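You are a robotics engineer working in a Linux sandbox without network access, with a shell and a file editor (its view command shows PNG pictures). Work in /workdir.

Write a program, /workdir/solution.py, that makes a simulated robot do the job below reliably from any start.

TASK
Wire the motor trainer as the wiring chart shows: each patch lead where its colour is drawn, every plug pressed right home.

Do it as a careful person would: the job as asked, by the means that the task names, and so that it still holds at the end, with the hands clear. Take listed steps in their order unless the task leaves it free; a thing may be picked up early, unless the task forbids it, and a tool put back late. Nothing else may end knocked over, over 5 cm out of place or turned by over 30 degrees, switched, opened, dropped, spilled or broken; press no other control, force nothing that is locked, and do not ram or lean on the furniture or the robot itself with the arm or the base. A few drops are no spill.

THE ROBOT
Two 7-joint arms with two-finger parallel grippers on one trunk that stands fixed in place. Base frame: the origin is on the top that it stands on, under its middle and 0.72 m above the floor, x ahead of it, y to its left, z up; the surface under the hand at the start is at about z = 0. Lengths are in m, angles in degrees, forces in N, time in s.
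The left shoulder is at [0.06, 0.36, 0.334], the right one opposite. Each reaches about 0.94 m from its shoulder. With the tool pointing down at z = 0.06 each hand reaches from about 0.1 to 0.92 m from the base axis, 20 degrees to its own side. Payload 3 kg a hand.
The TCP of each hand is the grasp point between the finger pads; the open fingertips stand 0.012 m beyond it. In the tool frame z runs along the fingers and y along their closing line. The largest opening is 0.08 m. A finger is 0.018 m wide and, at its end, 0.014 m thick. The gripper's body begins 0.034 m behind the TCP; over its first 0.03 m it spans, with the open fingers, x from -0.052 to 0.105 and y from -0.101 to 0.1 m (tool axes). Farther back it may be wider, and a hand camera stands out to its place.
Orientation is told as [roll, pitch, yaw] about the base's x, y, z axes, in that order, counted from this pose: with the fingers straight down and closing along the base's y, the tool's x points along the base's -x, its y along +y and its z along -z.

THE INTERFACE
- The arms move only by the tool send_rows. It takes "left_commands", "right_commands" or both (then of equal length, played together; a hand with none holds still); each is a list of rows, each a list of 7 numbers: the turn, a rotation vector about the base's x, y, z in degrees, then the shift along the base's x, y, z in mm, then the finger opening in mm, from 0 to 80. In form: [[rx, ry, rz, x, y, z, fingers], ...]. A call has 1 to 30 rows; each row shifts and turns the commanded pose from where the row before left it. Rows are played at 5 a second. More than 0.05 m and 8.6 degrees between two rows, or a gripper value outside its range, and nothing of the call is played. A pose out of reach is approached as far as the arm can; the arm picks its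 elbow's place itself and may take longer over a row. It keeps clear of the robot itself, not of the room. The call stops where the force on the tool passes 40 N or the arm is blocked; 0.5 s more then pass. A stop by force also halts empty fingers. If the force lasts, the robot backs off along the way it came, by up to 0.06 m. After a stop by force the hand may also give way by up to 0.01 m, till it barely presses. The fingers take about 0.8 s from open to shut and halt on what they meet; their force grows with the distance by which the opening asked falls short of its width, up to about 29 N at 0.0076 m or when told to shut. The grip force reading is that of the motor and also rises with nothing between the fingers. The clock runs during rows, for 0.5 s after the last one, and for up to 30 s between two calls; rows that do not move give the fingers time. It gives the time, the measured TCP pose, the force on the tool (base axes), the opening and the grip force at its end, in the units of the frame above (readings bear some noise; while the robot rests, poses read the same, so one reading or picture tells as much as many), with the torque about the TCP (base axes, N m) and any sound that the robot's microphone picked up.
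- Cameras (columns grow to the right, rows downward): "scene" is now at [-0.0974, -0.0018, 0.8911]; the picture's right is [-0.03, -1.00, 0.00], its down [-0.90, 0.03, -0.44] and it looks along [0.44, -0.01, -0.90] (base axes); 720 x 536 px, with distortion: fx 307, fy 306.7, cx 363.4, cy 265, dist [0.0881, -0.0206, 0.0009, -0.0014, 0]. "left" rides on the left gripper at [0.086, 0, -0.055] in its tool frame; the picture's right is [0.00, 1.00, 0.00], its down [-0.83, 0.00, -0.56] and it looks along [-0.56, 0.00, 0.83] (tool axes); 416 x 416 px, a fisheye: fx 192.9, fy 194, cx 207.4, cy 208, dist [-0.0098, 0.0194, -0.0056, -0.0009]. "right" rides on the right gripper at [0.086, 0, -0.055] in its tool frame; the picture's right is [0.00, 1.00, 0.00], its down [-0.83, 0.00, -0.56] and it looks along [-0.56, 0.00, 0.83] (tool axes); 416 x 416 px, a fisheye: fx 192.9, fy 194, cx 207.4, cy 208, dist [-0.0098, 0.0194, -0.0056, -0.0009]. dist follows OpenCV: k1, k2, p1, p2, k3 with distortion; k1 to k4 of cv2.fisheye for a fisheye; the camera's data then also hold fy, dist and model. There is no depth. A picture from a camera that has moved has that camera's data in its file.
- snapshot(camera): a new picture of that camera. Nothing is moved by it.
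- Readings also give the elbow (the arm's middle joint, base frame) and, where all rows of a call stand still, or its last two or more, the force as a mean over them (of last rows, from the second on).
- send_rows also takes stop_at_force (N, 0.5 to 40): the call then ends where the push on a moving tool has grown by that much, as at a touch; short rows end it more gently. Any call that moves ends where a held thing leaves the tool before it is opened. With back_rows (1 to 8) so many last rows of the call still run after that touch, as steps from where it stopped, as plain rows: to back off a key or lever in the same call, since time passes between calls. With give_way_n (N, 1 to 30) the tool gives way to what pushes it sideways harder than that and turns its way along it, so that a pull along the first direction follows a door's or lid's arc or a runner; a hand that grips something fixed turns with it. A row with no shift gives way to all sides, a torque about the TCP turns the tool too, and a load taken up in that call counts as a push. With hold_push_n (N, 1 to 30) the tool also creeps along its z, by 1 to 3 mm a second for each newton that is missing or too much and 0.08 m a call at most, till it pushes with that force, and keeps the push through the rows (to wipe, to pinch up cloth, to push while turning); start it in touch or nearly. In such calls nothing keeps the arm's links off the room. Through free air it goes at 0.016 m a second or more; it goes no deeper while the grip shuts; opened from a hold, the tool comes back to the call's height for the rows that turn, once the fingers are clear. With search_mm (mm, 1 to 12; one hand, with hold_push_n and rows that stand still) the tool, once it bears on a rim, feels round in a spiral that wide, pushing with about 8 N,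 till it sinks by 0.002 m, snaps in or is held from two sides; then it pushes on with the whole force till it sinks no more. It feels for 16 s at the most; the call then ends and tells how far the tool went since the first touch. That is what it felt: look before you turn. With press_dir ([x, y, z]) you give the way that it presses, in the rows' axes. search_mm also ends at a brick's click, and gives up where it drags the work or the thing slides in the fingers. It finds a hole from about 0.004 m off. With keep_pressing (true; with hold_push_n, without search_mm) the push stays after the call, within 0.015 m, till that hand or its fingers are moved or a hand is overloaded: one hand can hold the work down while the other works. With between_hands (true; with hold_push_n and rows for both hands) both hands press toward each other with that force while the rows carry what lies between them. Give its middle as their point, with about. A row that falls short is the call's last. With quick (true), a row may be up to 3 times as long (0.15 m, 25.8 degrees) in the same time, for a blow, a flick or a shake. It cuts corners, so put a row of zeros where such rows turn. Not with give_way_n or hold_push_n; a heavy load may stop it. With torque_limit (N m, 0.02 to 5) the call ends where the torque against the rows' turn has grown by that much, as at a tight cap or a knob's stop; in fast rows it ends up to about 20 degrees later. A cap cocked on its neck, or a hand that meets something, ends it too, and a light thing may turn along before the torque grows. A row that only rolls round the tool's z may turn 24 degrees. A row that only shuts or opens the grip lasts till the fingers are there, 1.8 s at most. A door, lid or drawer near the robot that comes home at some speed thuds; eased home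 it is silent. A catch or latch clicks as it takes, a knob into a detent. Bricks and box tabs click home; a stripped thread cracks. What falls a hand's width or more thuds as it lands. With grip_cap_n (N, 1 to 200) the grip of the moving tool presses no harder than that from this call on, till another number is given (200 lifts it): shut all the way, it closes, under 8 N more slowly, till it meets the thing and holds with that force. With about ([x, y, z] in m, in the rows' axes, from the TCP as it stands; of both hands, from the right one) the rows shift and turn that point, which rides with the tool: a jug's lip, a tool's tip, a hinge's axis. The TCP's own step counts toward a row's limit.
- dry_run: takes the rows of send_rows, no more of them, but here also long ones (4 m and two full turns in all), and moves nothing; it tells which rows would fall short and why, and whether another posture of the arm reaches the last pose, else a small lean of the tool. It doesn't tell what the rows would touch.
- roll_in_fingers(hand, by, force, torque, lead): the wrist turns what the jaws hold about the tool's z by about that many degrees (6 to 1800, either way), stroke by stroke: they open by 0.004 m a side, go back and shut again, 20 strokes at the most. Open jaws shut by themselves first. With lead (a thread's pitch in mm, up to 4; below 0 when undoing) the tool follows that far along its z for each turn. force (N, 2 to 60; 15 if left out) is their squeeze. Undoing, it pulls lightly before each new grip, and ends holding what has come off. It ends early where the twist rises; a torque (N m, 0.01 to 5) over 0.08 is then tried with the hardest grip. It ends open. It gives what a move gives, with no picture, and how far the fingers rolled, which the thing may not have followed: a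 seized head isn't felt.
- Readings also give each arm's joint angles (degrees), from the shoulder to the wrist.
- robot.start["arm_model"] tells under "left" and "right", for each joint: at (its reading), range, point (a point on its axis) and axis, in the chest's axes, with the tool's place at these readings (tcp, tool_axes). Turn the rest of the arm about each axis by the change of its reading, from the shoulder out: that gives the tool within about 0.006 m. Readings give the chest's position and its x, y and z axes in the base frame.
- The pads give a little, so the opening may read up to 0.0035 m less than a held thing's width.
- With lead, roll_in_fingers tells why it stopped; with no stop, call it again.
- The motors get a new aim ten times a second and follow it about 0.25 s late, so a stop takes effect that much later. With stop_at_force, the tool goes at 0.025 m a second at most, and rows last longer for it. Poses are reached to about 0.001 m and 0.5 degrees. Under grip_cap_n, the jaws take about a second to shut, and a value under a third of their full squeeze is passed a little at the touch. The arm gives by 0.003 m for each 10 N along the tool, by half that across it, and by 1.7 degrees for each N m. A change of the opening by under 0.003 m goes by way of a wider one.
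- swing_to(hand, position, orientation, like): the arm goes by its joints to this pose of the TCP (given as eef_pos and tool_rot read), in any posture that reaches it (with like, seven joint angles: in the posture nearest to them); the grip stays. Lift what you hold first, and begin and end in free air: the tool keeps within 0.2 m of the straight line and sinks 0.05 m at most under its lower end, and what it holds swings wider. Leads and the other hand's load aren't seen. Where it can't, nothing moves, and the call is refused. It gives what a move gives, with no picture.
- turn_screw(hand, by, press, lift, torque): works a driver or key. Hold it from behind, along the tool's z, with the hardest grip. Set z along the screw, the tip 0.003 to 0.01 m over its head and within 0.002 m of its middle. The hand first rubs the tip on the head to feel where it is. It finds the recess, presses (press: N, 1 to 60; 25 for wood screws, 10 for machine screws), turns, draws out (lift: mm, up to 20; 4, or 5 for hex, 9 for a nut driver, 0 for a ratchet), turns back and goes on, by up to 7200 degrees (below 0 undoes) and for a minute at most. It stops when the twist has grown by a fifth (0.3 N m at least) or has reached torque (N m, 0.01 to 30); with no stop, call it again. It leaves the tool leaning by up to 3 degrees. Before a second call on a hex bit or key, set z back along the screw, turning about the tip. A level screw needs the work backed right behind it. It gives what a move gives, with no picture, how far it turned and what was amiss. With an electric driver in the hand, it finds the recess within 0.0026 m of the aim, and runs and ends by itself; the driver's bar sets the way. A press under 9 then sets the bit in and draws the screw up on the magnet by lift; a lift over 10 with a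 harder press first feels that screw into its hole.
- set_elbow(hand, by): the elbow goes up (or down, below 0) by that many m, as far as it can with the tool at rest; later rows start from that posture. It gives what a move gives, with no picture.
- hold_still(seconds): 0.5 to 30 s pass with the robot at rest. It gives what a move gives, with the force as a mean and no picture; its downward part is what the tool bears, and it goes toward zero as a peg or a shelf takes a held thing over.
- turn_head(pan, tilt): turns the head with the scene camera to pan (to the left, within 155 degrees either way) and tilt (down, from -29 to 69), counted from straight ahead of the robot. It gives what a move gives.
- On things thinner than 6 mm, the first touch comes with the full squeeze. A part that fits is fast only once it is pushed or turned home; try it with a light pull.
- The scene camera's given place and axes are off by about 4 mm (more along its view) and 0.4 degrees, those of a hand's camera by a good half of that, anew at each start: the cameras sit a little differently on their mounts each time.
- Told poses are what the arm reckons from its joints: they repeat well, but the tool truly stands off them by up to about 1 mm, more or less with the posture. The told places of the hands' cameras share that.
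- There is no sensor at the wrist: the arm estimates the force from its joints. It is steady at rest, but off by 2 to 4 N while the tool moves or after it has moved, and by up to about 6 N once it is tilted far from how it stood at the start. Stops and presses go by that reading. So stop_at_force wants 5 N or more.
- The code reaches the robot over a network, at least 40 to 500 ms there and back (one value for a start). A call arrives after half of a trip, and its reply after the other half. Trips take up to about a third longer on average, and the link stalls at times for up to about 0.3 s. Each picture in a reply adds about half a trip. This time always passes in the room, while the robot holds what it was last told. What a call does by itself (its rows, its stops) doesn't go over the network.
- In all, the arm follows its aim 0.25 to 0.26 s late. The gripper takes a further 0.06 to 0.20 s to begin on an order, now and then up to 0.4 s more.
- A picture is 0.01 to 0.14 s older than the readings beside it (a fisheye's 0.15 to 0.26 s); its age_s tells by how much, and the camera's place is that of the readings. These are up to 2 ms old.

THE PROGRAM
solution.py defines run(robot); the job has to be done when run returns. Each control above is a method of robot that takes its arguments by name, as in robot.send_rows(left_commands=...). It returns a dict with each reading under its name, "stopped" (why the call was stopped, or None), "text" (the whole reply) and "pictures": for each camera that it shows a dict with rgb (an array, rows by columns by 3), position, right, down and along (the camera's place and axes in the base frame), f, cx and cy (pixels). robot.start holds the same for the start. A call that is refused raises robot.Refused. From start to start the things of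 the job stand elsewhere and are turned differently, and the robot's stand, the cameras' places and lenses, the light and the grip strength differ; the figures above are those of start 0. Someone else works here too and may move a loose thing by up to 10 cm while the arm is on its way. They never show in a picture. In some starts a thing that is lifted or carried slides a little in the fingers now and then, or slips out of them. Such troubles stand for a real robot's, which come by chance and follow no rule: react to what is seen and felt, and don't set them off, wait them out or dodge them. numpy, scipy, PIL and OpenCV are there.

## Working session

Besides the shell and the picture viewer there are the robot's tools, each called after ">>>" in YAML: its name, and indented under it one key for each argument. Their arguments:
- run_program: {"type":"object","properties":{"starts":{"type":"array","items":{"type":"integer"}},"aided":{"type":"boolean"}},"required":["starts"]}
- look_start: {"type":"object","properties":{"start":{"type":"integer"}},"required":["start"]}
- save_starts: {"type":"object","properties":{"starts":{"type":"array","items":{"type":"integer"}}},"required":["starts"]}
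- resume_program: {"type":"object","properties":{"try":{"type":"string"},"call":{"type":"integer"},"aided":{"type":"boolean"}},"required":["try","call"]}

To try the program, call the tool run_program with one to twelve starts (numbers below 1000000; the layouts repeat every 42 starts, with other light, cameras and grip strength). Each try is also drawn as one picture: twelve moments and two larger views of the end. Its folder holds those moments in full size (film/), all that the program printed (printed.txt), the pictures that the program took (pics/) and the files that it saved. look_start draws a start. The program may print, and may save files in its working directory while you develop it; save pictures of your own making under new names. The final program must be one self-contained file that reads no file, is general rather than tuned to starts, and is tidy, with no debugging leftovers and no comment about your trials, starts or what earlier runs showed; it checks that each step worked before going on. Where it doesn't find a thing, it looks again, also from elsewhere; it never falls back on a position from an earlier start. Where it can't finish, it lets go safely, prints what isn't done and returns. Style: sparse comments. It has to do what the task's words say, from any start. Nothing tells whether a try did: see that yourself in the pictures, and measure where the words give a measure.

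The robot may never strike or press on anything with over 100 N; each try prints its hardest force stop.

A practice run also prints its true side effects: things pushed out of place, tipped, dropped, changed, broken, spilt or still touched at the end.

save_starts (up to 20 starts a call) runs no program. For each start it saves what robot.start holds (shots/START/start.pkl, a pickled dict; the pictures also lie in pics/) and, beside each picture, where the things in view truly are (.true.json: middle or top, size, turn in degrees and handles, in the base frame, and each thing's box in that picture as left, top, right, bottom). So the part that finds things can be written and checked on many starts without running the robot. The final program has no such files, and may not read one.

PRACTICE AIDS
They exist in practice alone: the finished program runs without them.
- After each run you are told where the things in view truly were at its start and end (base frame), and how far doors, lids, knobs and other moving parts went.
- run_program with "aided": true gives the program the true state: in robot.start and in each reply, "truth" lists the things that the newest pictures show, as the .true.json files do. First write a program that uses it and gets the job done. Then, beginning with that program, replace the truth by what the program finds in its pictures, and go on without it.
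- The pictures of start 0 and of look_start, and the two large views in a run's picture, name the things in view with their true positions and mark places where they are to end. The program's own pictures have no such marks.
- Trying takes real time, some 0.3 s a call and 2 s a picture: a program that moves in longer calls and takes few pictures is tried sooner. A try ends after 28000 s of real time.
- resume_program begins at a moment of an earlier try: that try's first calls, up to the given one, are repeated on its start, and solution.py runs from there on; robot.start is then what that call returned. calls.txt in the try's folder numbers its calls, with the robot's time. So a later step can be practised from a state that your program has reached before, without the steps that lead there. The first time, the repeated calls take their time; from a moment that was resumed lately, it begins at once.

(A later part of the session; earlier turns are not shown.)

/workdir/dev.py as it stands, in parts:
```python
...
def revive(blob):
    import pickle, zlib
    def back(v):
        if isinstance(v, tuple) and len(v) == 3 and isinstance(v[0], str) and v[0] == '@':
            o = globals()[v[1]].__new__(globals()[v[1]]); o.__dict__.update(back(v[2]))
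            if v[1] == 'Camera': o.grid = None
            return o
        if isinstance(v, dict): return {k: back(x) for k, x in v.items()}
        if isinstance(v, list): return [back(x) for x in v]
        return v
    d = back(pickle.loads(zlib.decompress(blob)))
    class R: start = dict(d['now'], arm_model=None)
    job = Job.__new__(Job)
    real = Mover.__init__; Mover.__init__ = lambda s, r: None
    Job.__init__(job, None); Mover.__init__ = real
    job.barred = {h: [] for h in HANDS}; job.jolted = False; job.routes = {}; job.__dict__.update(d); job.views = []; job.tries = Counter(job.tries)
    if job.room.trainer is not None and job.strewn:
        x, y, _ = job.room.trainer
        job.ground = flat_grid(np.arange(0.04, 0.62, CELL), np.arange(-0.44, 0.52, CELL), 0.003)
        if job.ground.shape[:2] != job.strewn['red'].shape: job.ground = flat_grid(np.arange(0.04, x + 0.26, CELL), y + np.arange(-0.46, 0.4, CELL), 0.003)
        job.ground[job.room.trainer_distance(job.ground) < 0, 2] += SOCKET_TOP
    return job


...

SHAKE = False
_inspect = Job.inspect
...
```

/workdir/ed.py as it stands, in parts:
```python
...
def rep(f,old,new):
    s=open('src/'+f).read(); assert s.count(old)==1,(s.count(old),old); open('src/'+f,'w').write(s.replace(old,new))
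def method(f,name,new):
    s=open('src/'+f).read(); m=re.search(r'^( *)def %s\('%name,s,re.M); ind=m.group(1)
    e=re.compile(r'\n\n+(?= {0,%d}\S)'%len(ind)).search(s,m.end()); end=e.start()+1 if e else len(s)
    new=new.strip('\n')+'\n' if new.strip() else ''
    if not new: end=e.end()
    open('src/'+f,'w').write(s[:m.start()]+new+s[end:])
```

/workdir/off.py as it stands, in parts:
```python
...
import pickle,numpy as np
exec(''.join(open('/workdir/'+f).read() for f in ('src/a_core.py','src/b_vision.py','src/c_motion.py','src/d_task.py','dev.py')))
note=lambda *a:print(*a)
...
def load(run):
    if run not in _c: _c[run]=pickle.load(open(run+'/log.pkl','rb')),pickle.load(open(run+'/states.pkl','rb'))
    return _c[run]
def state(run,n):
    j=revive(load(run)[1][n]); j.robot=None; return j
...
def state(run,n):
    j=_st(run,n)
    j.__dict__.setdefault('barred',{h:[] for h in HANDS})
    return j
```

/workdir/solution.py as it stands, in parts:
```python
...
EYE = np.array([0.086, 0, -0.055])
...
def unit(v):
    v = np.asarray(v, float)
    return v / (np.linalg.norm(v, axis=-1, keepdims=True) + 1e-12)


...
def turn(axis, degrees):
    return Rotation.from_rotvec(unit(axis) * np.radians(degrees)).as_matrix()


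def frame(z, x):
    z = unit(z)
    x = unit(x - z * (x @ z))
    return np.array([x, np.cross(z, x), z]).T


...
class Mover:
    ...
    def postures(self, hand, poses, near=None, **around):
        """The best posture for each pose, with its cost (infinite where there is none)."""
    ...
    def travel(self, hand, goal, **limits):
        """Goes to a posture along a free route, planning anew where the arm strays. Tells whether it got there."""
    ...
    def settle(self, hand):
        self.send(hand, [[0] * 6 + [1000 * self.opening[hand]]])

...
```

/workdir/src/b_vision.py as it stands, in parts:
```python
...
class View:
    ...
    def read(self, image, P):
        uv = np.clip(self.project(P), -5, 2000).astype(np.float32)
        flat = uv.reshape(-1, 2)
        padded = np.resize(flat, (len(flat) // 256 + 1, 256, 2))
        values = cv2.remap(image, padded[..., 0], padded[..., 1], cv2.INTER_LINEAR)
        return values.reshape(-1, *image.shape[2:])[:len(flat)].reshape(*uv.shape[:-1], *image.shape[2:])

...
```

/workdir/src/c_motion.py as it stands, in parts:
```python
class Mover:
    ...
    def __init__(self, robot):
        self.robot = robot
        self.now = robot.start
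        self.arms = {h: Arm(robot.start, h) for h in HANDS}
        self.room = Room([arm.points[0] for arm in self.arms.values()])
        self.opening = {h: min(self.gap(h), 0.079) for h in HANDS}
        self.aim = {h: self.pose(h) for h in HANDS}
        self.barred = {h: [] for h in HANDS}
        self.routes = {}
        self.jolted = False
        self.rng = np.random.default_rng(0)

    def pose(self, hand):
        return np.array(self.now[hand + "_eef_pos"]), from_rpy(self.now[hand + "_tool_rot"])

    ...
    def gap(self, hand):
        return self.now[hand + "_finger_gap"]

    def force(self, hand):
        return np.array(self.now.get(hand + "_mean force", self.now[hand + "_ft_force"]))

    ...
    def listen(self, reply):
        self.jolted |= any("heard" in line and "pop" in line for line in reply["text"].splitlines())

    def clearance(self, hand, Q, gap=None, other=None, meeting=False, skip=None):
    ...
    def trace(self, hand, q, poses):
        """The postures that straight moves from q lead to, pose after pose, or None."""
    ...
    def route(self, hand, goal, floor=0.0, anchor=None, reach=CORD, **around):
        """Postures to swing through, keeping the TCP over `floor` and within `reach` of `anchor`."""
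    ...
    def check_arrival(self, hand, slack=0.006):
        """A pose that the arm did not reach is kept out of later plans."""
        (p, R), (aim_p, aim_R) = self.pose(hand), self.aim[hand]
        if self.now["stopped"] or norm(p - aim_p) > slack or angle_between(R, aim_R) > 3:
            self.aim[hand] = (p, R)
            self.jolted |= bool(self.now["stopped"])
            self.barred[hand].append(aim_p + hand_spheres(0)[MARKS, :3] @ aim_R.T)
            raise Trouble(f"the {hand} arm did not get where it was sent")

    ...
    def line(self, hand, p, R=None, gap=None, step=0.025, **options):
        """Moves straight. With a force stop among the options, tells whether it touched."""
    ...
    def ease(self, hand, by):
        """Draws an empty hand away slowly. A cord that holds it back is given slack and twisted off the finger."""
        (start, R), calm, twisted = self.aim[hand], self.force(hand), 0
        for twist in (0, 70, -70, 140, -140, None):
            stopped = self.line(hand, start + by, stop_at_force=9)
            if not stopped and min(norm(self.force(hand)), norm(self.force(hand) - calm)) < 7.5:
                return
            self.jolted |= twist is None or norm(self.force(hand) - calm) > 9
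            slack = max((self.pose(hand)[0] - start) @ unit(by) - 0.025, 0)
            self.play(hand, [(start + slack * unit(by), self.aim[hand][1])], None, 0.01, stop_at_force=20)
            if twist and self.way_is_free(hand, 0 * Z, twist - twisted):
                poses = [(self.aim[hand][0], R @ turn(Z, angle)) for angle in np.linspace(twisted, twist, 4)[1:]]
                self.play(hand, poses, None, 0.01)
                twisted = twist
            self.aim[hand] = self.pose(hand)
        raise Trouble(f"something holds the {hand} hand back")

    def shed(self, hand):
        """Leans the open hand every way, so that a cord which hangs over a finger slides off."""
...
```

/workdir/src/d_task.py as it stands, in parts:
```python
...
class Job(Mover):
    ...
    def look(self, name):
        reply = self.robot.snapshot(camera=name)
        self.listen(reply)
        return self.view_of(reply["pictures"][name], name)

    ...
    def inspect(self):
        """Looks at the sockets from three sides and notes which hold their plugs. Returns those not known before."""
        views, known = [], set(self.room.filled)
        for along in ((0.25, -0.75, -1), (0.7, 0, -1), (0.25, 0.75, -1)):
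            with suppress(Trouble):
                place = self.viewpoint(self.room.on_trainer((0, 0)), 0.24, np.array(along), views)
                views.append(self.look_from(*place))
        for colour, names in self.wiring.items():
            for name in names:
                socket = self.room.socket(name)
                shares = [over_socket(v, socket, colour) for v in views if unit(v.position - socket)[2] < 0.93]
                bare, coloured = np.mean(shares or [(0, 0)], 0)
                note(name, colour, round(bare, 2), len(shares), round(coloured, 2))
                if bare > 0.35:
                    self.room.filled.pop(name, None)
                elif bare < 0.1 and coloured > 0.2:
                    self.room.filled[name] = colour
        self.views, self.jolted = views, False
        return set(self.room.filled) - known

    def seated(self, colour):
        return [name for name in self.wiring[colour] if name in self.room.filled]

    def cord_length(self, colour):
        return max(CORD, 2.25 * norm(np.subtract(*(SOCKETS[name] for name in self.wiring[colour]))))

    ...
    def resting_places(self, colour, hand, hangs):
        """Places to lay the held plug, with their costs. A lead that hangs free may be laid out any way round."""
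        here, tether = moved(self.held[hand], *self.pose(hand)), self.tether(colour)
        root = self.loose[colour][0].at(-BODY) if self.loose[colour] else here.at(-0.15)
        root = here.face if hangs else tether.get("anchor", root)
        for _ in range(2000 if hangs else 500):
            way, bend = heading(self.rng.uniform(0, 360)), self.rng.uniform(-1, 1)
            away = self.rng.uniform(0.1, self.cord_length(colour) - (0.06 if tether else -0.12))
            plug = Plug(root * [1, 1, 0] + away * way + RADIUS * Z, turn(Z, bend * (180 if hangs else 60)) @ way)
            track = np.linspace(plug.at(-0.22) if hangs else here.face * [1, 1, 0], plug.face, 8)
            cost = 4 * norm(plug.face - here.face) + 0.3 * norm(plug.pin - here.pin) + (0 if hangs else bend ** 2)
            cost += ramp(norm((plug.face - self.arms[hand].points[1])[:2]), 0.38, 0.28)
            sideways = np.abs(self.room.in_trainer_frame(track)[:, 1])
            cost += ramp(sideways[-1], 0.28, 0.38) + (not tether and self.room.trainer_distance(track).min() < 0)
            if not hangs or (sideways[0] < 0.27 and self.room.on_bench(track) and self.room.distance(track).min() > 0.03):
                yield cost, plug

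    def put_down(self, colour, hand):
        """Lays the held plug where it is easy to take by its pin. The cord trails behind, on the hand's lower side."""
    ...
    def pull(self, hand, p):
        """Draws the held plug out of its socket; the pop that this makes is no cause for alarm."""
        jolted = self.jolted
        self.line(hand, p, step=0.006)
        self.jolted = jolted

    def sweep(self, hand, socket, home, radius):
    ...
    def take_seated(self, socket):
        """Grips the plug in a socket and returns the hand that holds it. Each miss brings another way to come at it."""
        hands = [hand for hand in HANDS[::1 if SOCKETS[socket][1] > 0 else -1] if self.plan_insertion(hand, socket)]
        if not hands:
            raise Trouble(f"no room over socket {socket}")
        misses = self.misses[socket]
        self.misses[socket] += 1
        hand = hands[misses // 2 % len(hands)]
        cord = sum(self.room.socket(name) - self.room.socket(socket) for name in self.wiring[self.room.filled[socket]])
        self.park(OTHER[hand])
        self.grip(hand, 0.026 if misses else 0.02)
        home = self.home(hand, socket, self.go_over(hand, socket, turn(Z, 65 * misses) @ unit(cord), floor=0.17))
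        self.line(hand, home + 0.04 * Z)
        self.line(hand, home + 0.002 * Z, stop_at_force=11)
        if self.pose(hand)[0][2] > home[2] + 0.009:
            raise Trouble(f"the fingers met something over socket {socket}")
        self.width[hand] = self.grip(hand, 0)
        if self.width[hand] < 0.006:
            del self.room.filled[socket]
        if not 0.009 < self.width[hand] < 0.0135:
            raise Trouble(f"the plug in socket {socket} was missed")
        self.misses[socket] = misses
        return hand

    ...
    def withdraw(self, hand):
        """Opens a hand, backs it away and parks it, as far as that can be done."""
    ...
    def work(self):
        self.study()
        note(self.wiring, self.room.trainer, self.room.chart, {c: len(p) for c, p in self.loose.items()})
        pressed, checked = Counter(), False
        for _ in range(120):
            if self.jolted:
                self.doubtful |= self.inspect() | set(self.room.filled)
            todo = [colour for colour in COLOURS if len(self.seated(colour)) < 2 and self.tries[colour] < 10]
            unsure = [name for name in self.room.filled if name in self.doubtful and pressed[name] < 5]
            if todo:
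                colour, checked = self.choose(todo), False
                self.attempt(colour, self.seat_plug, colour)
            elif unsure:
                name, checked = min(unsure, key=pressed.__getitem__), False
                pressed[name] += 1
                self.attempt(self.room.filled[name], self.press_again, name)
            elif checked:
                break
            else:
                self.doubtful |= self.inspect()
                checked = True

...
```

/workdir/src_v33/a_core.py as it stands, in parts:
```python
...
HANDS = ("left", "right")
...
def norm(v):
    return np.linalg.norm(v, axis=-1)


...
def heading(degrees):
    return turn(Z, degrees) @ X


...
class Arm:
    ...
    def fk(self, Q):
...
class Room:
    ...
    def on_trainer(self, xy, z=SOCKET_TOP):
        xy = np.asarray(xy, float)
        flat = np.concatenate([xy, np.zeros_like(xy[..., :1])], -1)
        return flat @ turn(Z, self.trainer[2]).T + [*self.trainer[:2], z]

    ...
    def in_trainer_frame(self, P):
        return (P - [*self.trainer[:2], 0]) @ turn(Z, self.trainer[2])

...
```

```bash
cd /workdir && cat > /tmp/e3.py <<'EOF'
from ed import *
rep('d_task.py','''        for _ in range(2000 if hangs else 500):
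            way, bend = heading(self.rng.uniform(0, 360)), self.rng.uniform(-1, 1)
            away = self.rng.uniform(0.1, self.cord_length(colour) - (0.06 if tether else -0.12))
''','''        farthest = 0.7 if hangs else self.cord_length(colour) - (0.06 if tether else -0.12)
        for _ in range(4000 if hangs else 500):
            way, bend, away = heading(self.rng.uniform(0, 360)), self.rng.uniform(-1, 1), self.rng.uniform(0.1, farthest)
''')
method('d_task.py','recover','''
    def lower(self, hand):
        """Brings what a hand holds well over the bench and down, however it may come to lie."""
        p = self.aim[hand][0]
        x, y, _ = self.room.in_trainer_frame(p)
        for height in (p[2], min(p[2], 0.13)):
            self.line(hand, self.room.on_trainer((np.clip(x, -0.12, 0), np.clip(y, -0.22, 0.22)), height), stop_at_force=10)

    def recover(self, colour):
        """Frees the hands after a step has failed."""
        for hand in sorted(HANDS, key=lambda h: h in self.held):
            if hand in self.held and self.gap(hand) > 0.001:
                self.aim[hand] = self.pose(hand)
                with suppress(Trouble):
                    self.put_down(colour, hand)
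                    self.shed(hand)
                if hand in self.held and not self.seated(colour):
                    with suppress(Trouble):
                        self.lower(hand)
            self.withdraw(hand)
        self.views = []
''')
# pops
rep('c_motion.py','''        self.jolted = False
''','''        self.pops = 0
''')
rep('c_motion.py','''        self.jolted |= any("heard" in line and "pop" in line for line in reply["text"].splitlines())
''','''        self.pops += sum(line.count("pop") for line in reply["text"].splitlines() if "heard" in line)
''')
rep('c_motion.py','''            self.jolted |= bool(self.now["stopped"])
''','')
rep('c_motion.py','''            self.jolted |= twist is None or norm(self.force(hand) - calm) > 9
''','')
rep('d_task.py','''        jolted = self.jolted
        self.line(hand, p, step=0.006)
        self.jolted = jolted
''','''        pops = self.pops
        self.line(hand, p, step=0.006)
        self.pops = pops
''')
rep('d_task.py','''        """Looks at the sockets from three sides and notes which hold their plugs. Returns those not known before."""
''','''        """Looks at the sockets from three sides and notes which hold their plugs.

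        A plug that was heard to pop out and is not missing may stand loose in any of the sockets.
        """
''')
rep('d_task.py','''        self.views, self.jolted = views, False
        return set(self.room.filled) - known
''','''        filled = set(self.room.filled)
        self.doubtful |= filled if self.pops > len(known - filled) else filled - known
        self.views, self.pops = views, 0
''')
rep('d_task.py','''            if self.jolted:
                self.doubtful |= self.inspect() | set(self.room.filled)
''','''            if self.pops:
                self.inspect()
''')
rep('d_task.py','''                self.doubtful |= self.inspect()
''','''                self.inspect()
''')
rep('d_task.py','''        if not 0.009 < self.width[hand] < 0.0135:
''','''        if self.now["stopped"] or not 0.0102 < self.width[hand] < 0.0124:
''')
s=open('dev.py').read()
s=s[:s.index('SHAKE = False')].replace("job.jolted = False","job.pops = 0")
open('dev.py','w').write(s)
EOF
python3 - < /tmp/e3.py; grep -n jolted src/*.py dev.py; grep -h "plug_anew>rise\|plug_anew>pull\|plug_anew>take_seated>grip" runs/04[45]_start*/trace.txt | cut -c1-170 | head -50; python3 - <<'EOF'
from off import *
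import time
j=state('runs/046_start48',553); h='left'
j.aim[h]=j.pose(h); t0=time.time()
def tr(hand,q,**k):
    r=j.route(hand,q,**k); print('route',r is not None,np.degrees(q),j.arms[h].fk(q[None])[0],time.time()-t0); return False
j.travel=tr
try: j.put_down('yellow',h)
except Trouble as t: print(t)
EOF
```

```text
[451 720s 801r]     plug_anew>take_seated>grip l [0.495, 0.3256, 0.0762] [-1, 8, 13] F [1.5, -0.6, 0.6] gap 0.0199 
[456 727s 806r]     plug_anew>take_seated>grip l [0.4243, 0.0967, 0.0581] [0, 0, -90] F [1.4, 0.7, -1.0] gap 0.0111 
[457 729s 809r]     plug_anew>pull>line l [0.424, 0.0968, 0.0878] [0, 0, -90] F [0.4, 1.0, -0.9] gap 0.0111 heard: pop 
[458 732s 814r]     plug_anew>rise>line l [0.4243, 0.0971, 0.4396] [0, 0, -90] F [0.3, 0.0, -0.4] gap 0.0111 
[875 1449s 1710r]     plug_anew>take_seated>grip l [0.2992, -0.3107, 0.194] [1, -10, 2] F [1.1, 1.4, 0.6] gap 0.0195 
[880 1459s 1722r]     plug_anew>take_seated>grip l [0.3858, 0.0962, 0.0591] [0, 0, -120] F [0.2, 0.1, 5.1] gap 0.0111 
[881 1460s 1728r]     plug_anew>pull>line l [0.3854, 0.0969, 0.0888] [0, 0, -120] F [1.1, 2.0, -0.8] gap 0.0111 heard: pop 
[882 1464s 1735r]     plug_anew>rise>line l [0.3859, 0.0966, 0.4398] [0, 0, -120] F [-0.2, -0.1, -1.3] gap 0.0111 heard: pop 
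[1154 1959s 2511r]     plug_anew>take_seated>grip l [0.5255, 0.0807, 0.1736] [18, 5, -14] F [1.3, 1.8, 0.8] gap 0.0204 
[1159 1968s 2519r]     plug_anew>take_seated>grip l [0.3856, 0.0969, 0.0588] [0, 0, -120] F [1.1, -0.6, 4.5] gap 0.0107 
[1160 1970s 2521r]     plug_anew>pull>line l [0.385, 0.0973, 0.0885] [0, 0, -120] F [2.2, 0.1, -0.1] gap 0.0107 heard: pop 
[1161 1973s 2525r]     plug_anew>rise>line l [0.3852, 0.0968, 0.441] [0, 0, -120] F [0.0, 0.7, 1.2] gap 0.0107 
[1204 2048s 2623r]     plug_anew>take_seated>grip l [0.354, 0.1731, 0.1713] [-2, 13, -15] F [1.5, 1.4, 0.6] gap 0.0197 
[1220 2083s 2651r]     plug_anew>take_seated>grip l [0.3867, 0.1853, 0.1611] [-22, 11, -54] F [2.0, 1.7, 1.0] gap 0.0262 
[1225 2090s 2659r]     plug_anew>take_seated>grip l [0.3863, 0.0973, 0.0587] [0, 0, -30] F [1.4, 2.1, 1.8] gap 0.0111 
[1226 2092s 2662r]     plug_anew>pull>line l [0.3864, 0.0976, 0.0883] [0, 0, -30] F [-0.6, -0.7, 0.2] gap 0.0111 heard: pop 
[1227 2095s 2668r]     plug_anew>rise>line l [0.3869, 0.0977, 0.4411] [0, 0, -30] F [0.3, 1.2, -0.1] gap 0.0111 
[1268 2161s 2733r]     plug_anew>take_seated>grip l [0.4493, 0.1909, 0.1739] [-11, 8, -8] F [1.8, 2.0, -0.7] gap 0.0256 
[1298 2216s 2768r]     plug_anew>take_seated>grip r [0.2084, -0.8941, 0.4126] [3, 4, -61] F [-0.5, -2.5, -1.1] gap 0.0256 
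[1303 2226s 2776r]     plug_anew>take_seated>grip r [0.3874, 0.098, 0.058] [0, 0, 30] F [0.0, -2.9, 2.6] gap 0.0111 
[1304 2228s 2779r]     plug_anew>pull>line r [0.3881, 0.0978, 0.0881] [0, 0, 30] F [-2.7, -1.3, -1.2] gap 0.0111 heard: pop 
[1305 2230s 2786r]     plug_anew>rise>line r [0.388, 0.0982, 0.4396] [0, 0, 30] F [0.0, -0.2, 0.2] gap 0.0111 
[1340 2294s 2860r]     plug_anew>take_seated>grip r [0.2081, -0.8945, 0.4121] [2, 4, -61] F [-1.4, -0.1, -0.2] gap 0.026 
[1345 2304s 2867r]     plug_anew>take_seated>grip r [0.3871, 0.0982, 0.058] [0, 0, 30] F [-1.8, 0.5, 1.0] gap 0.0107 
[1346 2306s 2872r]     plug_anew>pull>line r [0.3874, 0.0981, 0.0883] [0, 0, 30] F [-0.1, -1.6, 0.2] gap 0.0107 heard: pop 
[1347 2309s 2876r]     plug_anew>rise>line r [0.3873, 0.0985, 0.4401] [0, 0, 30] F [-2.1, -1.8, -0.3] gap 0.0107 
[194 388s 325r]     plug_anew>take_seated>grip r [0.4635, -0.2228, 0.0775] [4, 7, 14] F [1.0, 1.5, -1.4] gap 0.02 
[199 396s 332r]     plug_anew>take_seated>grip r [0.336, -0.0657, 0.0591] [0, 0, 45] F [0.7, 0.3, 3.6] gap 0.0107 
[200 398s 334r]     plug_anew>pull>line r [0.3355, -0.0661, 0.0889] [0, 0, 45] F [0.6, 0.3, -1.4] gap 0.0107 heard: pop 
[201 402s 338r]     plug_anew>rise>line r [0.3359, -0.0667, 0.44] [0, 0, 45] F [0.0, 1.4, -2.0] gap 0.0107 
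[298 585s 463r]     plug_anew>take_seated>grip r [0.4777, -0.1571, 0.1449] [8, 23, 15] F [-0.3, 2.2, -1.4] gap 0.02 
[303 593s 468r]     plug_anew>take_seated>grip r [0.3368, -0.0641, 0.0575] [0, 0, 45] F [0.2, 3.4, 0.8] gap 0.0107 
[304 595s 470r]     plug_anew>pull>line r [0.337, -0.0643, 0.0871] [0, 0, 45] F [-0.1, 1.1, -2.3] gap 0.0107 heard: pop 
[305 598s 473r]     plug_anew>rise>line r [0.3369, -0.0649, 0.4403] [0, 0, 45] F [0.2, 1.5, -1.7] gap 0.0107 
[406 797s 609r]     plug_anew>take_seated>grip r [0.3563, -0.1208, 0.1584] [-20, 6, -11] F [-1.6, 2.2, -0.9] gap 0.02 
[410 804s 614r]     plug_anew>take_seated>grip r [0.3372, -0.0642, 0.0588] [0, 0, 45] F [-1.6, 2.0, 1.5] gap 0.0111 
[411 806s 616r]     plug_anew>pull>line r [0.3376, -0.0639, 0.0883] [0, 0, 45] F [-1.5, 1.5, -2.1] gap 0.0107 heard: pop 
[412 809s 620r]     plug_anew>rise>line r [0.3369, -0.0642, 0.4399] [0, 0, 45] F [-0.4, 3.2, -2.7] gap 0.0107 
[891 1738s 1354r]     plug_anew>take_seated>grip l [0.2078, 0.8946, 0.4122] [-2, 4, 61] F [0.8, -0.9, -0.7] gap 0.0204 
[896 1749s 1363r]     plug_anew>take_seated>grip l [0.3299, 0.0976, 0.0579] [0, 0, -90] F [-0.3, -1.7, -0.3] gap 0.0111 
[897 1751s 1366r]     plug_anew>pull>line l [0.3302, 0.0978, 0.0877] [0, 0, -90] F [2.0, -1.5, -1.7] gap 0.0111 heard: pop 
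[898 1754s 1371r]     plug_anew>rise>line l [0.3292, 0.0978, 0.4397] [0, 0, -90] F [0.2, -2.1, -0.4] gap 0.0111 
[1123 2162s 1709r]     plug_anew>take_seated>grip l [0.2075, 0.8949, 0.4125] [-2, 4, 61] F [-0.2, -0.9, 0.9] gap 0.0204 
[1128 2172s 1718r]     plug_anew>take_seated>grip l [0.3303, 0.0976, 0.0578] [0, 0, -90] F [-0.1, -3.1, 0.9] gap 0.0111 
[1129 2174s 1721r]     plug_anew>pull>line l [0.3301, 0.0981, 0.0884] [0, 0, -90] F [0.9, 0.0, 0.0] gap 0.0111 heard: pop 
[1130 2177s 1726r]     plug_anew>rise>line l [0.3301, 0.0981, 0.441] [0, 0, -90] F [0.8, -0.6, -0.5] gap 0.0111 
[1398 2628s 2062r]     plug_anew>take_seated>grip l [0.4224, 0.2468, 0.0748] [2, 9, 11] F [3.0, -3.9, 1.1] gap 0.02 
[1403 2637s 2067r]     plug_anew>take_seated>grip l [0.3299, 0.0981, 0.0581] [0, 0, -90] F [-1.6, -2.2, 0.4] gap 0.0107 
[1404 2639s 2069r]     plug_anew>pull>line l [0.3299, 0.0982, 0.0884] [0, 0, -90] F [-1.0, -0.9, -0.3] gap 0.0107 heard: pop 
[1405 2642s 2073r]     plug_anew>rise>line l [0.3292, 0.0992, 0.4396] [0, 0, -90] F [0.1, 0.2, -0.1] gap 0.0107 
route True [  31.162   -18.7065   28.283   130.3112   14.7125   75.0158 -150.6877] [[ 0.2452 -0.0326  0.3616]] 2.4530253410339355
no place to lay the yellow plug
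```

```bash
cd /workdir && cat > /tmp/e4.py <<'EOF'
from ed import *
rep('d_task.py','not 0.0102 < self.width[hand] < 0.0124','not 0.01 < self.width[hand] < 0.0124')
rep('d_task.py','''        self.misses[socket] += 1
        hand = hands''','''        self.misses[socket] += 1
        self.doubtful.add(socket)
        hand = hands''')
EOF
python3 - < /tmp/e4.py
cat > exp3.txt <<'EOF'
def FIRST(job):
    job.now = job.robot.start; job.robot.n = 497
    job.aim = {h: job.pose(h) for h in HANDS}; job.barred = {h: [] for h in HANDS}
    print(job.pose("left")[0], job.now["left_joint angles"])
    job.look("scene"); job.look("left")
    target, poses = np.array([0.32, -0.09, 0.06]), []
    for _ in range(100):
        sight = unit(np.array([0.0, 1, -0.6]) + job.rng.normal(size=3) * 0.2)
        R = frame(sight, Z + job.rng.normal(size=3) * 0.3) @ turn(Y, 25)
        poses.append((target - 0.27 * sight - R @ EYE, R))
    Q, cost = job.postures("right", poses)
    for i in np.argsort(cost)[:5]:
        if job.travel("right", Q[i], floor=0.15):
            break
    job.settle("right"); job.look("right")
    a, b = job.pose("left")[0], np.array([0.402, -0.001, 0.136])
    for t in np.linspace(0, 1, 7)[1:]:
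        stop = job.line("left", a + t * (b - a), stop_at_force=12)
        print(t, job.pose("left")[0], job.force("left"), job.now["stopped"], job.now["left_joint angles"])
        job.look("right"); job.look("left"); job.look("scene")
        if stop:
            break
EOF
./build.sh runs/046_start62 498; cat exp3.txt >> solution.py; python3 -m py_compile solution.py
```

```text
(no output)
```

>>> resume_program:
  try: "046_start62"
  call: 497

```text
start 62: the program ran to its end; ended at 967 s after 30 calls; force stops 0; side effects: blue patch lead b is still touched; blue patch lead is still touched; picture: runs/049_start62/film.png
truly, at the start (base frame, m): red patch lead middle [0.271, 0.159, 0.003]; red banana plug middle [0.184, 0.169, 0.006], turned -101.0 degrees; red banana plug middle [0.178, 0.14, 0.006], turned -101.0 degrees; black patch lead middle [0.364, 0.238, 0.003]; black banana plug middle [0.271, 0.247, 0.006], turned -87.0 degrees; black banana plug middle [0.272, 0.217, 0.006], turned -87.0 degrees; yellow patch lead middle [0.379, 0.348, 0.003]; yellow banana plug middle [0.291, 0.38, 0.006], turned -101.0 degrees; yellow banana plug middle [0.285, 0.351, 0.006], turned -101.0 degrees; blue patch lead middle [0.238, -0.095, 0.005]; blue banana plug middle [0.169, -0.033, 0.006], turned -99.0 degrees; blue banana plug middle [0.165, -0.063, 0.006], turned -99.0 degrees; green patch lead middle [0.354, -0.189, 0.003]; green banana plug middle [0.268, -0.153, 0.006], turned -103.0 degrees; green banana plug middle [0.261, -0.182, 0.006], turned -103.0 degrees; orange patch lead middle [0.319, -0.27, 0.002]
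truly, at the end (base frame, m): red patch lead middle [0.42, 0.061, 0.065]; red banana plug middle [0.425, 0.098, 0.045], turned 0.0 degrees; red banana plug middle [0.425, 0.042, 0.045], turned -2.0 degrees; black patch lead middle [0.373, 0.111, 0.065]; black banana plug middle [0.381, 0.042, 0.045], turned -89.0 degrees; black banana plug middle [0.387, 0.098, 0.045], turned 0.0 degrees; yellow patch lead middle [0.379, 0.348, 0.003]; yellow banana plug middle [0.291, 0.38, 0.006], turned -101.0 degrees; yellow banana plug middle [0.285, 0.351, 0.006], turned -101.0 degrees; blue patch lead middle [0.401, -0.02, 0.095]; blue banana plug middle [0.337, -0.064, 0.045], turned -103.0 degrees; blue banana plug middle [0.4, -0.003, 0.124], turned 93.0 degrees; green patch lead middle [0.361, -0.074, 0.064]; green banana plug middle [0.381, -0.064, 0.045], turned 180.0 degrees; green banana plug middle [0.355, -0.002, 0.045], turned -74.0 degrees; orange patch lead middle [0.314, -0.257, 0.002]
[ 0.2787 -0.1186  0.1361] [35.1, 16.8, 29.5, 131.9, -14.5, 34.5, -59.4]
0.16666666666666666 [ 0.2988 -0.0987  0.1367] [-0.4  2.6  1.5] None [32.3, 15.4, 29.3, 133.7, -13.4, 33.7, -63.2]
0.3333333333333333 [ 0.3192 -0.0793  0.1367] [-0.5  2.9  0.4] None [29.7, 14.2, 28.9, 135.2, -12.5, 33.1, -66.9]
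0.5 [ 0.3396 -0.0602  0.1357] [0.6 2.9 0.7] None [27.2, 13.5, 28.2, 136.3, -11.8, 32.5, -70.4]
0.6666666666666666 [ 0.3607 -0.0404  0.1359] [0.1 2.9 1.5] None [24.6, 12.8, 27.5, 137.1, -11.0, 32.2, -74.2]
0.8333333333333333 [ 0.3806 -0.0204  0.1356] [1.4 2.6 1.7] None [22.2, 12.3, 26.7, 137.7, -10.4, 31.9, -77.9]
1.0 [ 0.4016 -0.0014  0.1358] [1.1 1.6 1.4] None [19.9, 12.1, 25.8, 137.8, -9.9, 31.8, -81.5]
```

```bash
cd /workdir; python3 - <<'EOF'
import pickle,cv2,numpy as np
log=pickle.load(open('runs/049_start62/log.pkl','rb'))
R=[r['pictures'][c]['rgb'] for t,c,r in log if c=='right']; L=[r['pictures'][c]['rgb'] for t,c,r in log if c=='left']
f=lambda im:cv2.resize(im[70:330,78:338],(440,440),interpolation=cv2.INTER_CUBIC)
g=lambda im:cv2.resize(im[130:390,78:338],(440,440),interpolation=cv2.INTER_CUBIC)
idx=[0,2,4,6]
cv2.imwrite('v/a.png',np.vstack([np.hstack([f(R[i]) for i in idx]),np.hstack([g(L[i]) for i in idx])])[...,::-1])
EOF
```

```text
(no output)
```

View /workdir/v/a.png

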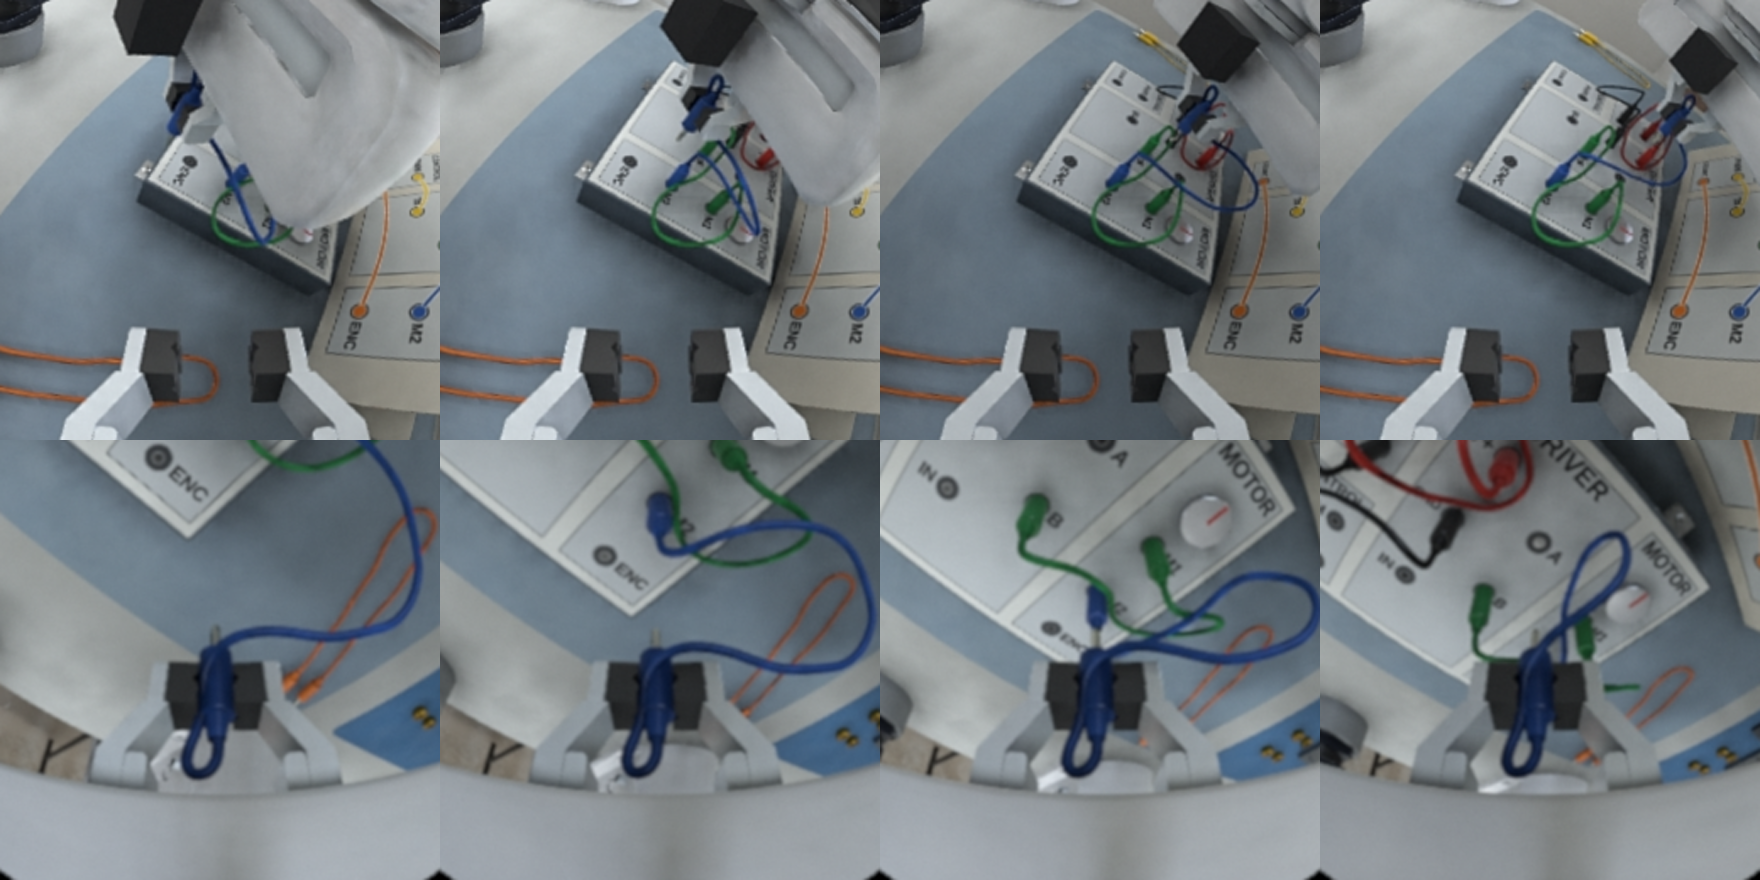

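```bash
cd /workdir && python3 - <<'EOF'
import pickle,cv2,numpy as np,glob
tiles=[]
for d in sorted(glob.glob('runs/046_start*')):
    log=pickle.load(open(d+'/log.pkl','rb')); prev=''
    for t,c,r in log:
        if 'feel_home' in t and prev=='hand_over':
            im=r['pictures'][c]['rgb'][215:365,147:267]; im=cv2.resize(im,(144,180),interpolation=cv2.INTER_CUBIC)
            cv2.putText(im,'%s:%d'%(d.split('start')[1],r['n']),(2,10),0,0.38,(255,0,255),1); tiles.append(im)
        prev=t
print(len(tiles))
while len(tiles)%13: tiles.append(0*tiles[0])
cv2.imwrite('v/a.png',np.vstack([np.hstack(tiles[i:i+13]) for i in range(0,len(tiles),13)])[...,::-1])
EOF
```

```text
120
```

View /workdir/v/a.png

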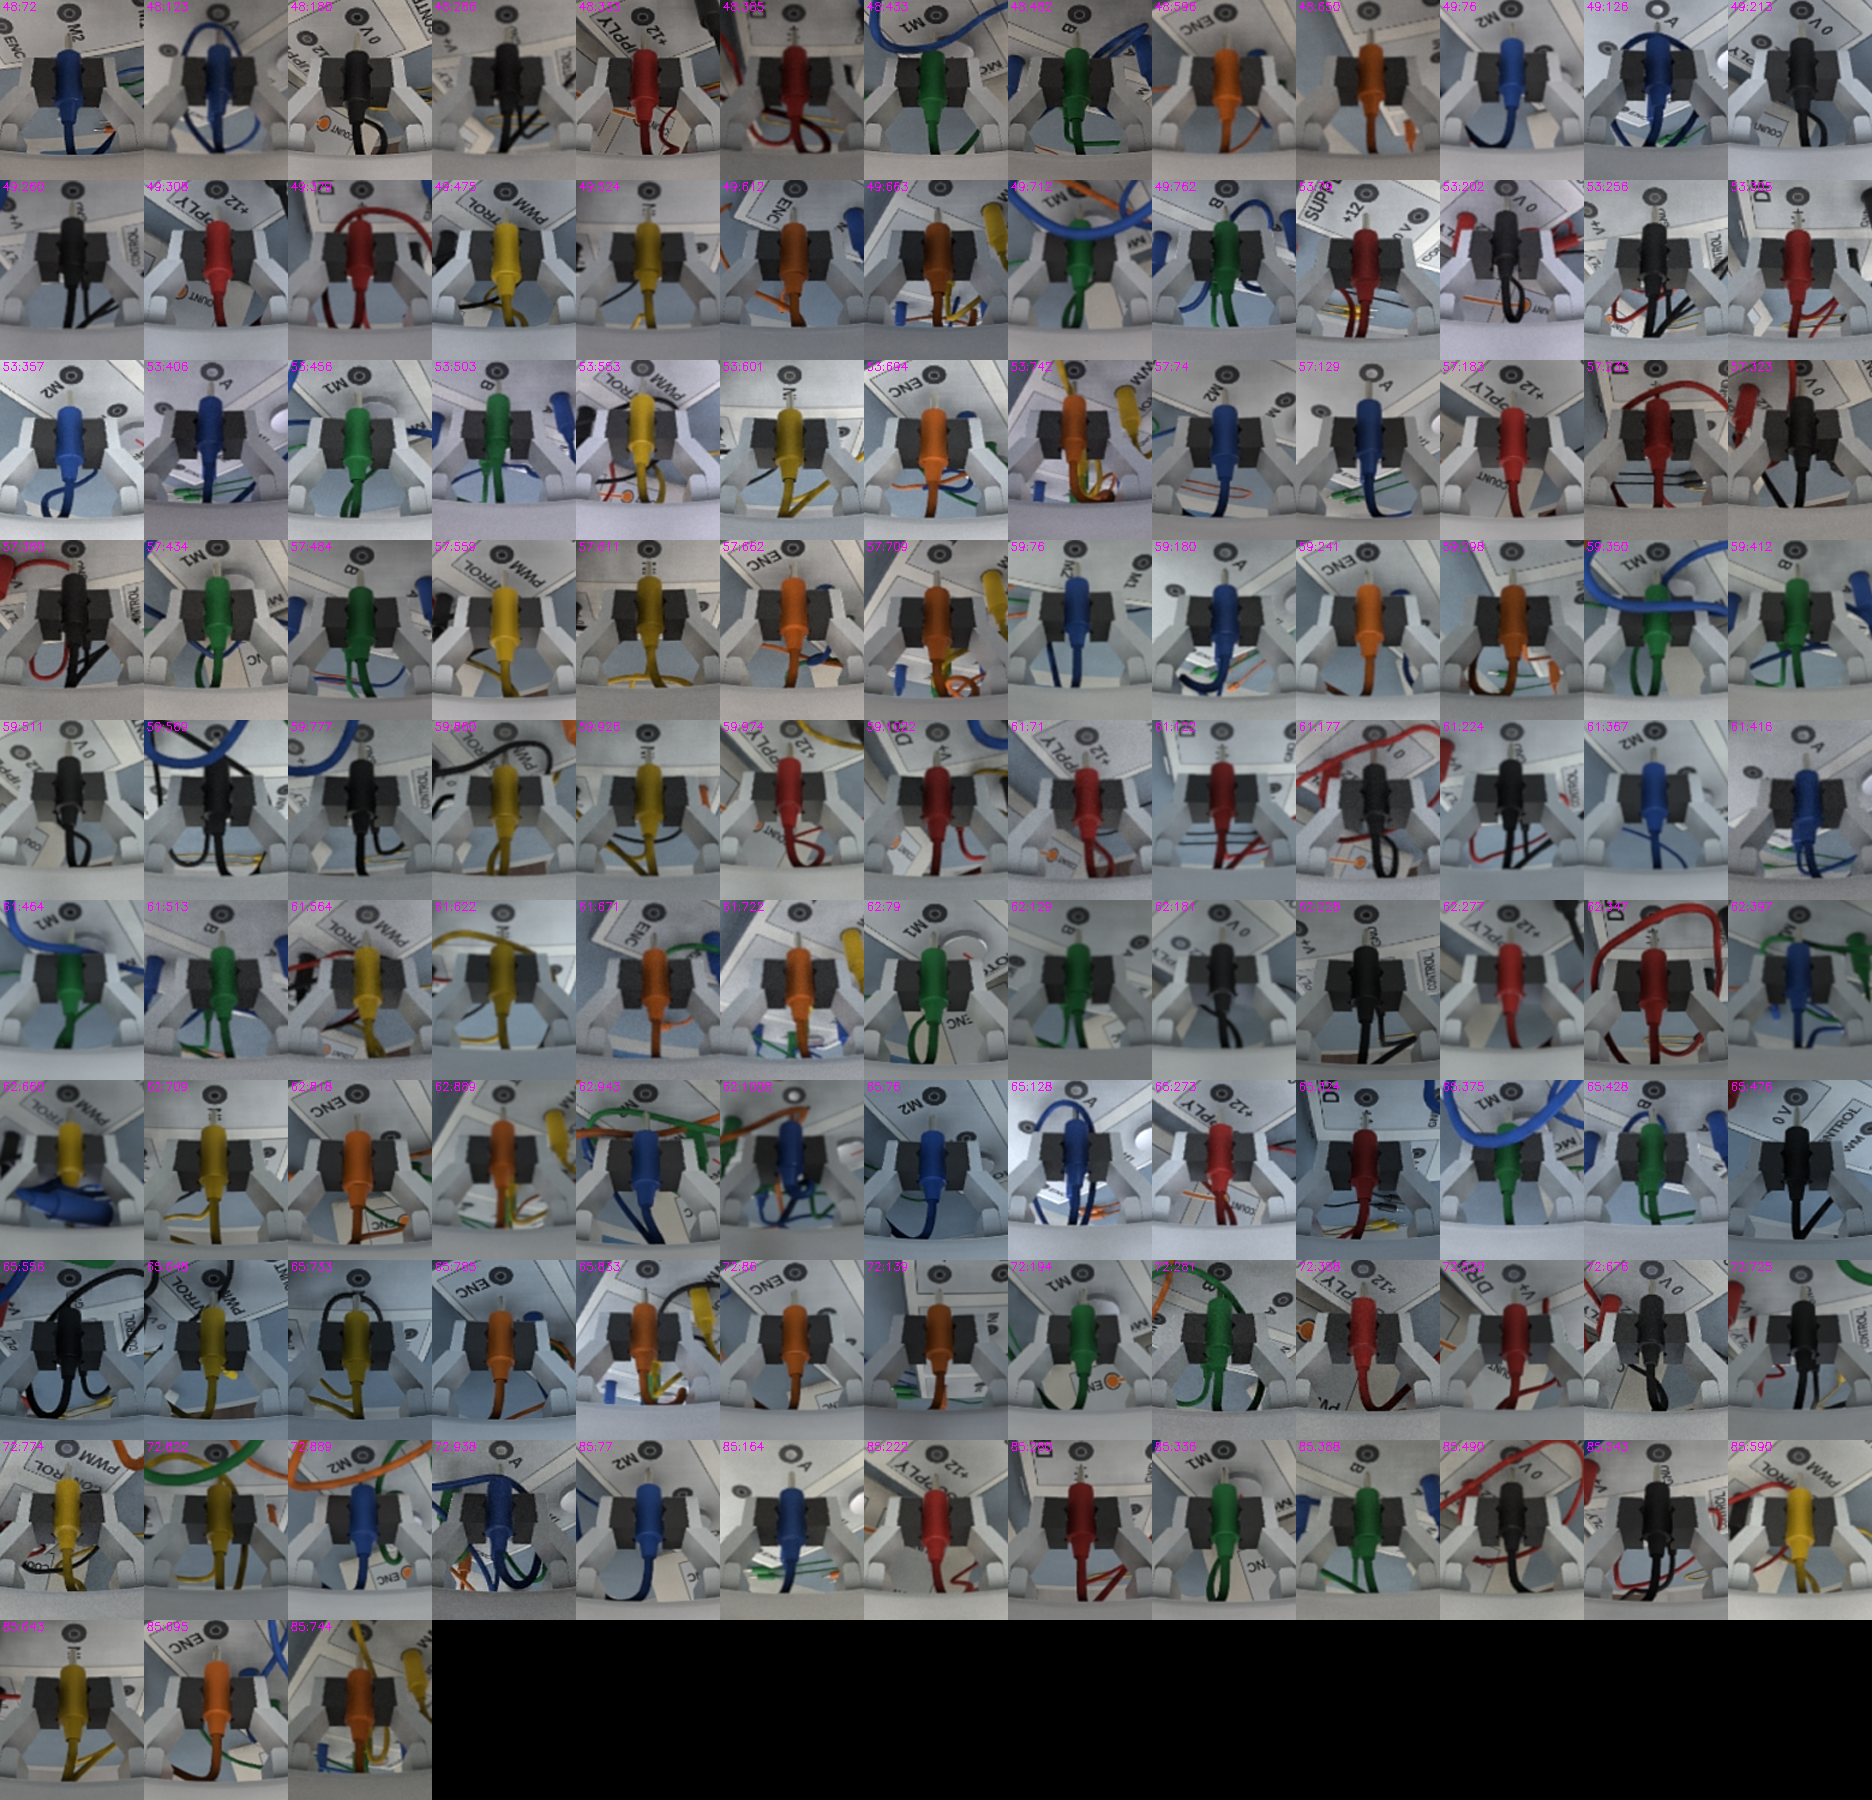

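```bash
cd /workdir && python3 - <<'EOF'
import pickle,cv2,numpy as np,glob
tiles=[]
for d in sorted(glob.glob('runs/04[45]_start*')):
    log=pickle.load(open(d+'/log.pkl','rb')); prev=''
    L=open(d+'/trace.txt').read().split('\n')
    dr=[int(l[1:].split()[0]) for l in L if 'draw_in' in l]
    for t,c,r in log:
        if 'feel_home' in t and prev=='hand_over' and any(0<r['n']-n<4 for n in dr):
            im=r['pictures'][c]['rgb'][215:365,147:267]; im=cv2.resize(im,(132,165),interpolation=cv2.INTER_CUBIC)
            cv2.putText(im,'%s:%d'%(d.split('start')[1],r['n']),(2,10),0,0.38,(255,0,255),1); tiles.append(im)
        prev=t
print(len(tiles))
while len(tiles)%14: tiles.append(0*tiles[0])
cv2.imwrite('v/a.png',np.vstack([np.hstack(tiles[i:i+14]) for i in range(0,len(tiles),14)])[...,::-1])
EOF
```

```text
107
```

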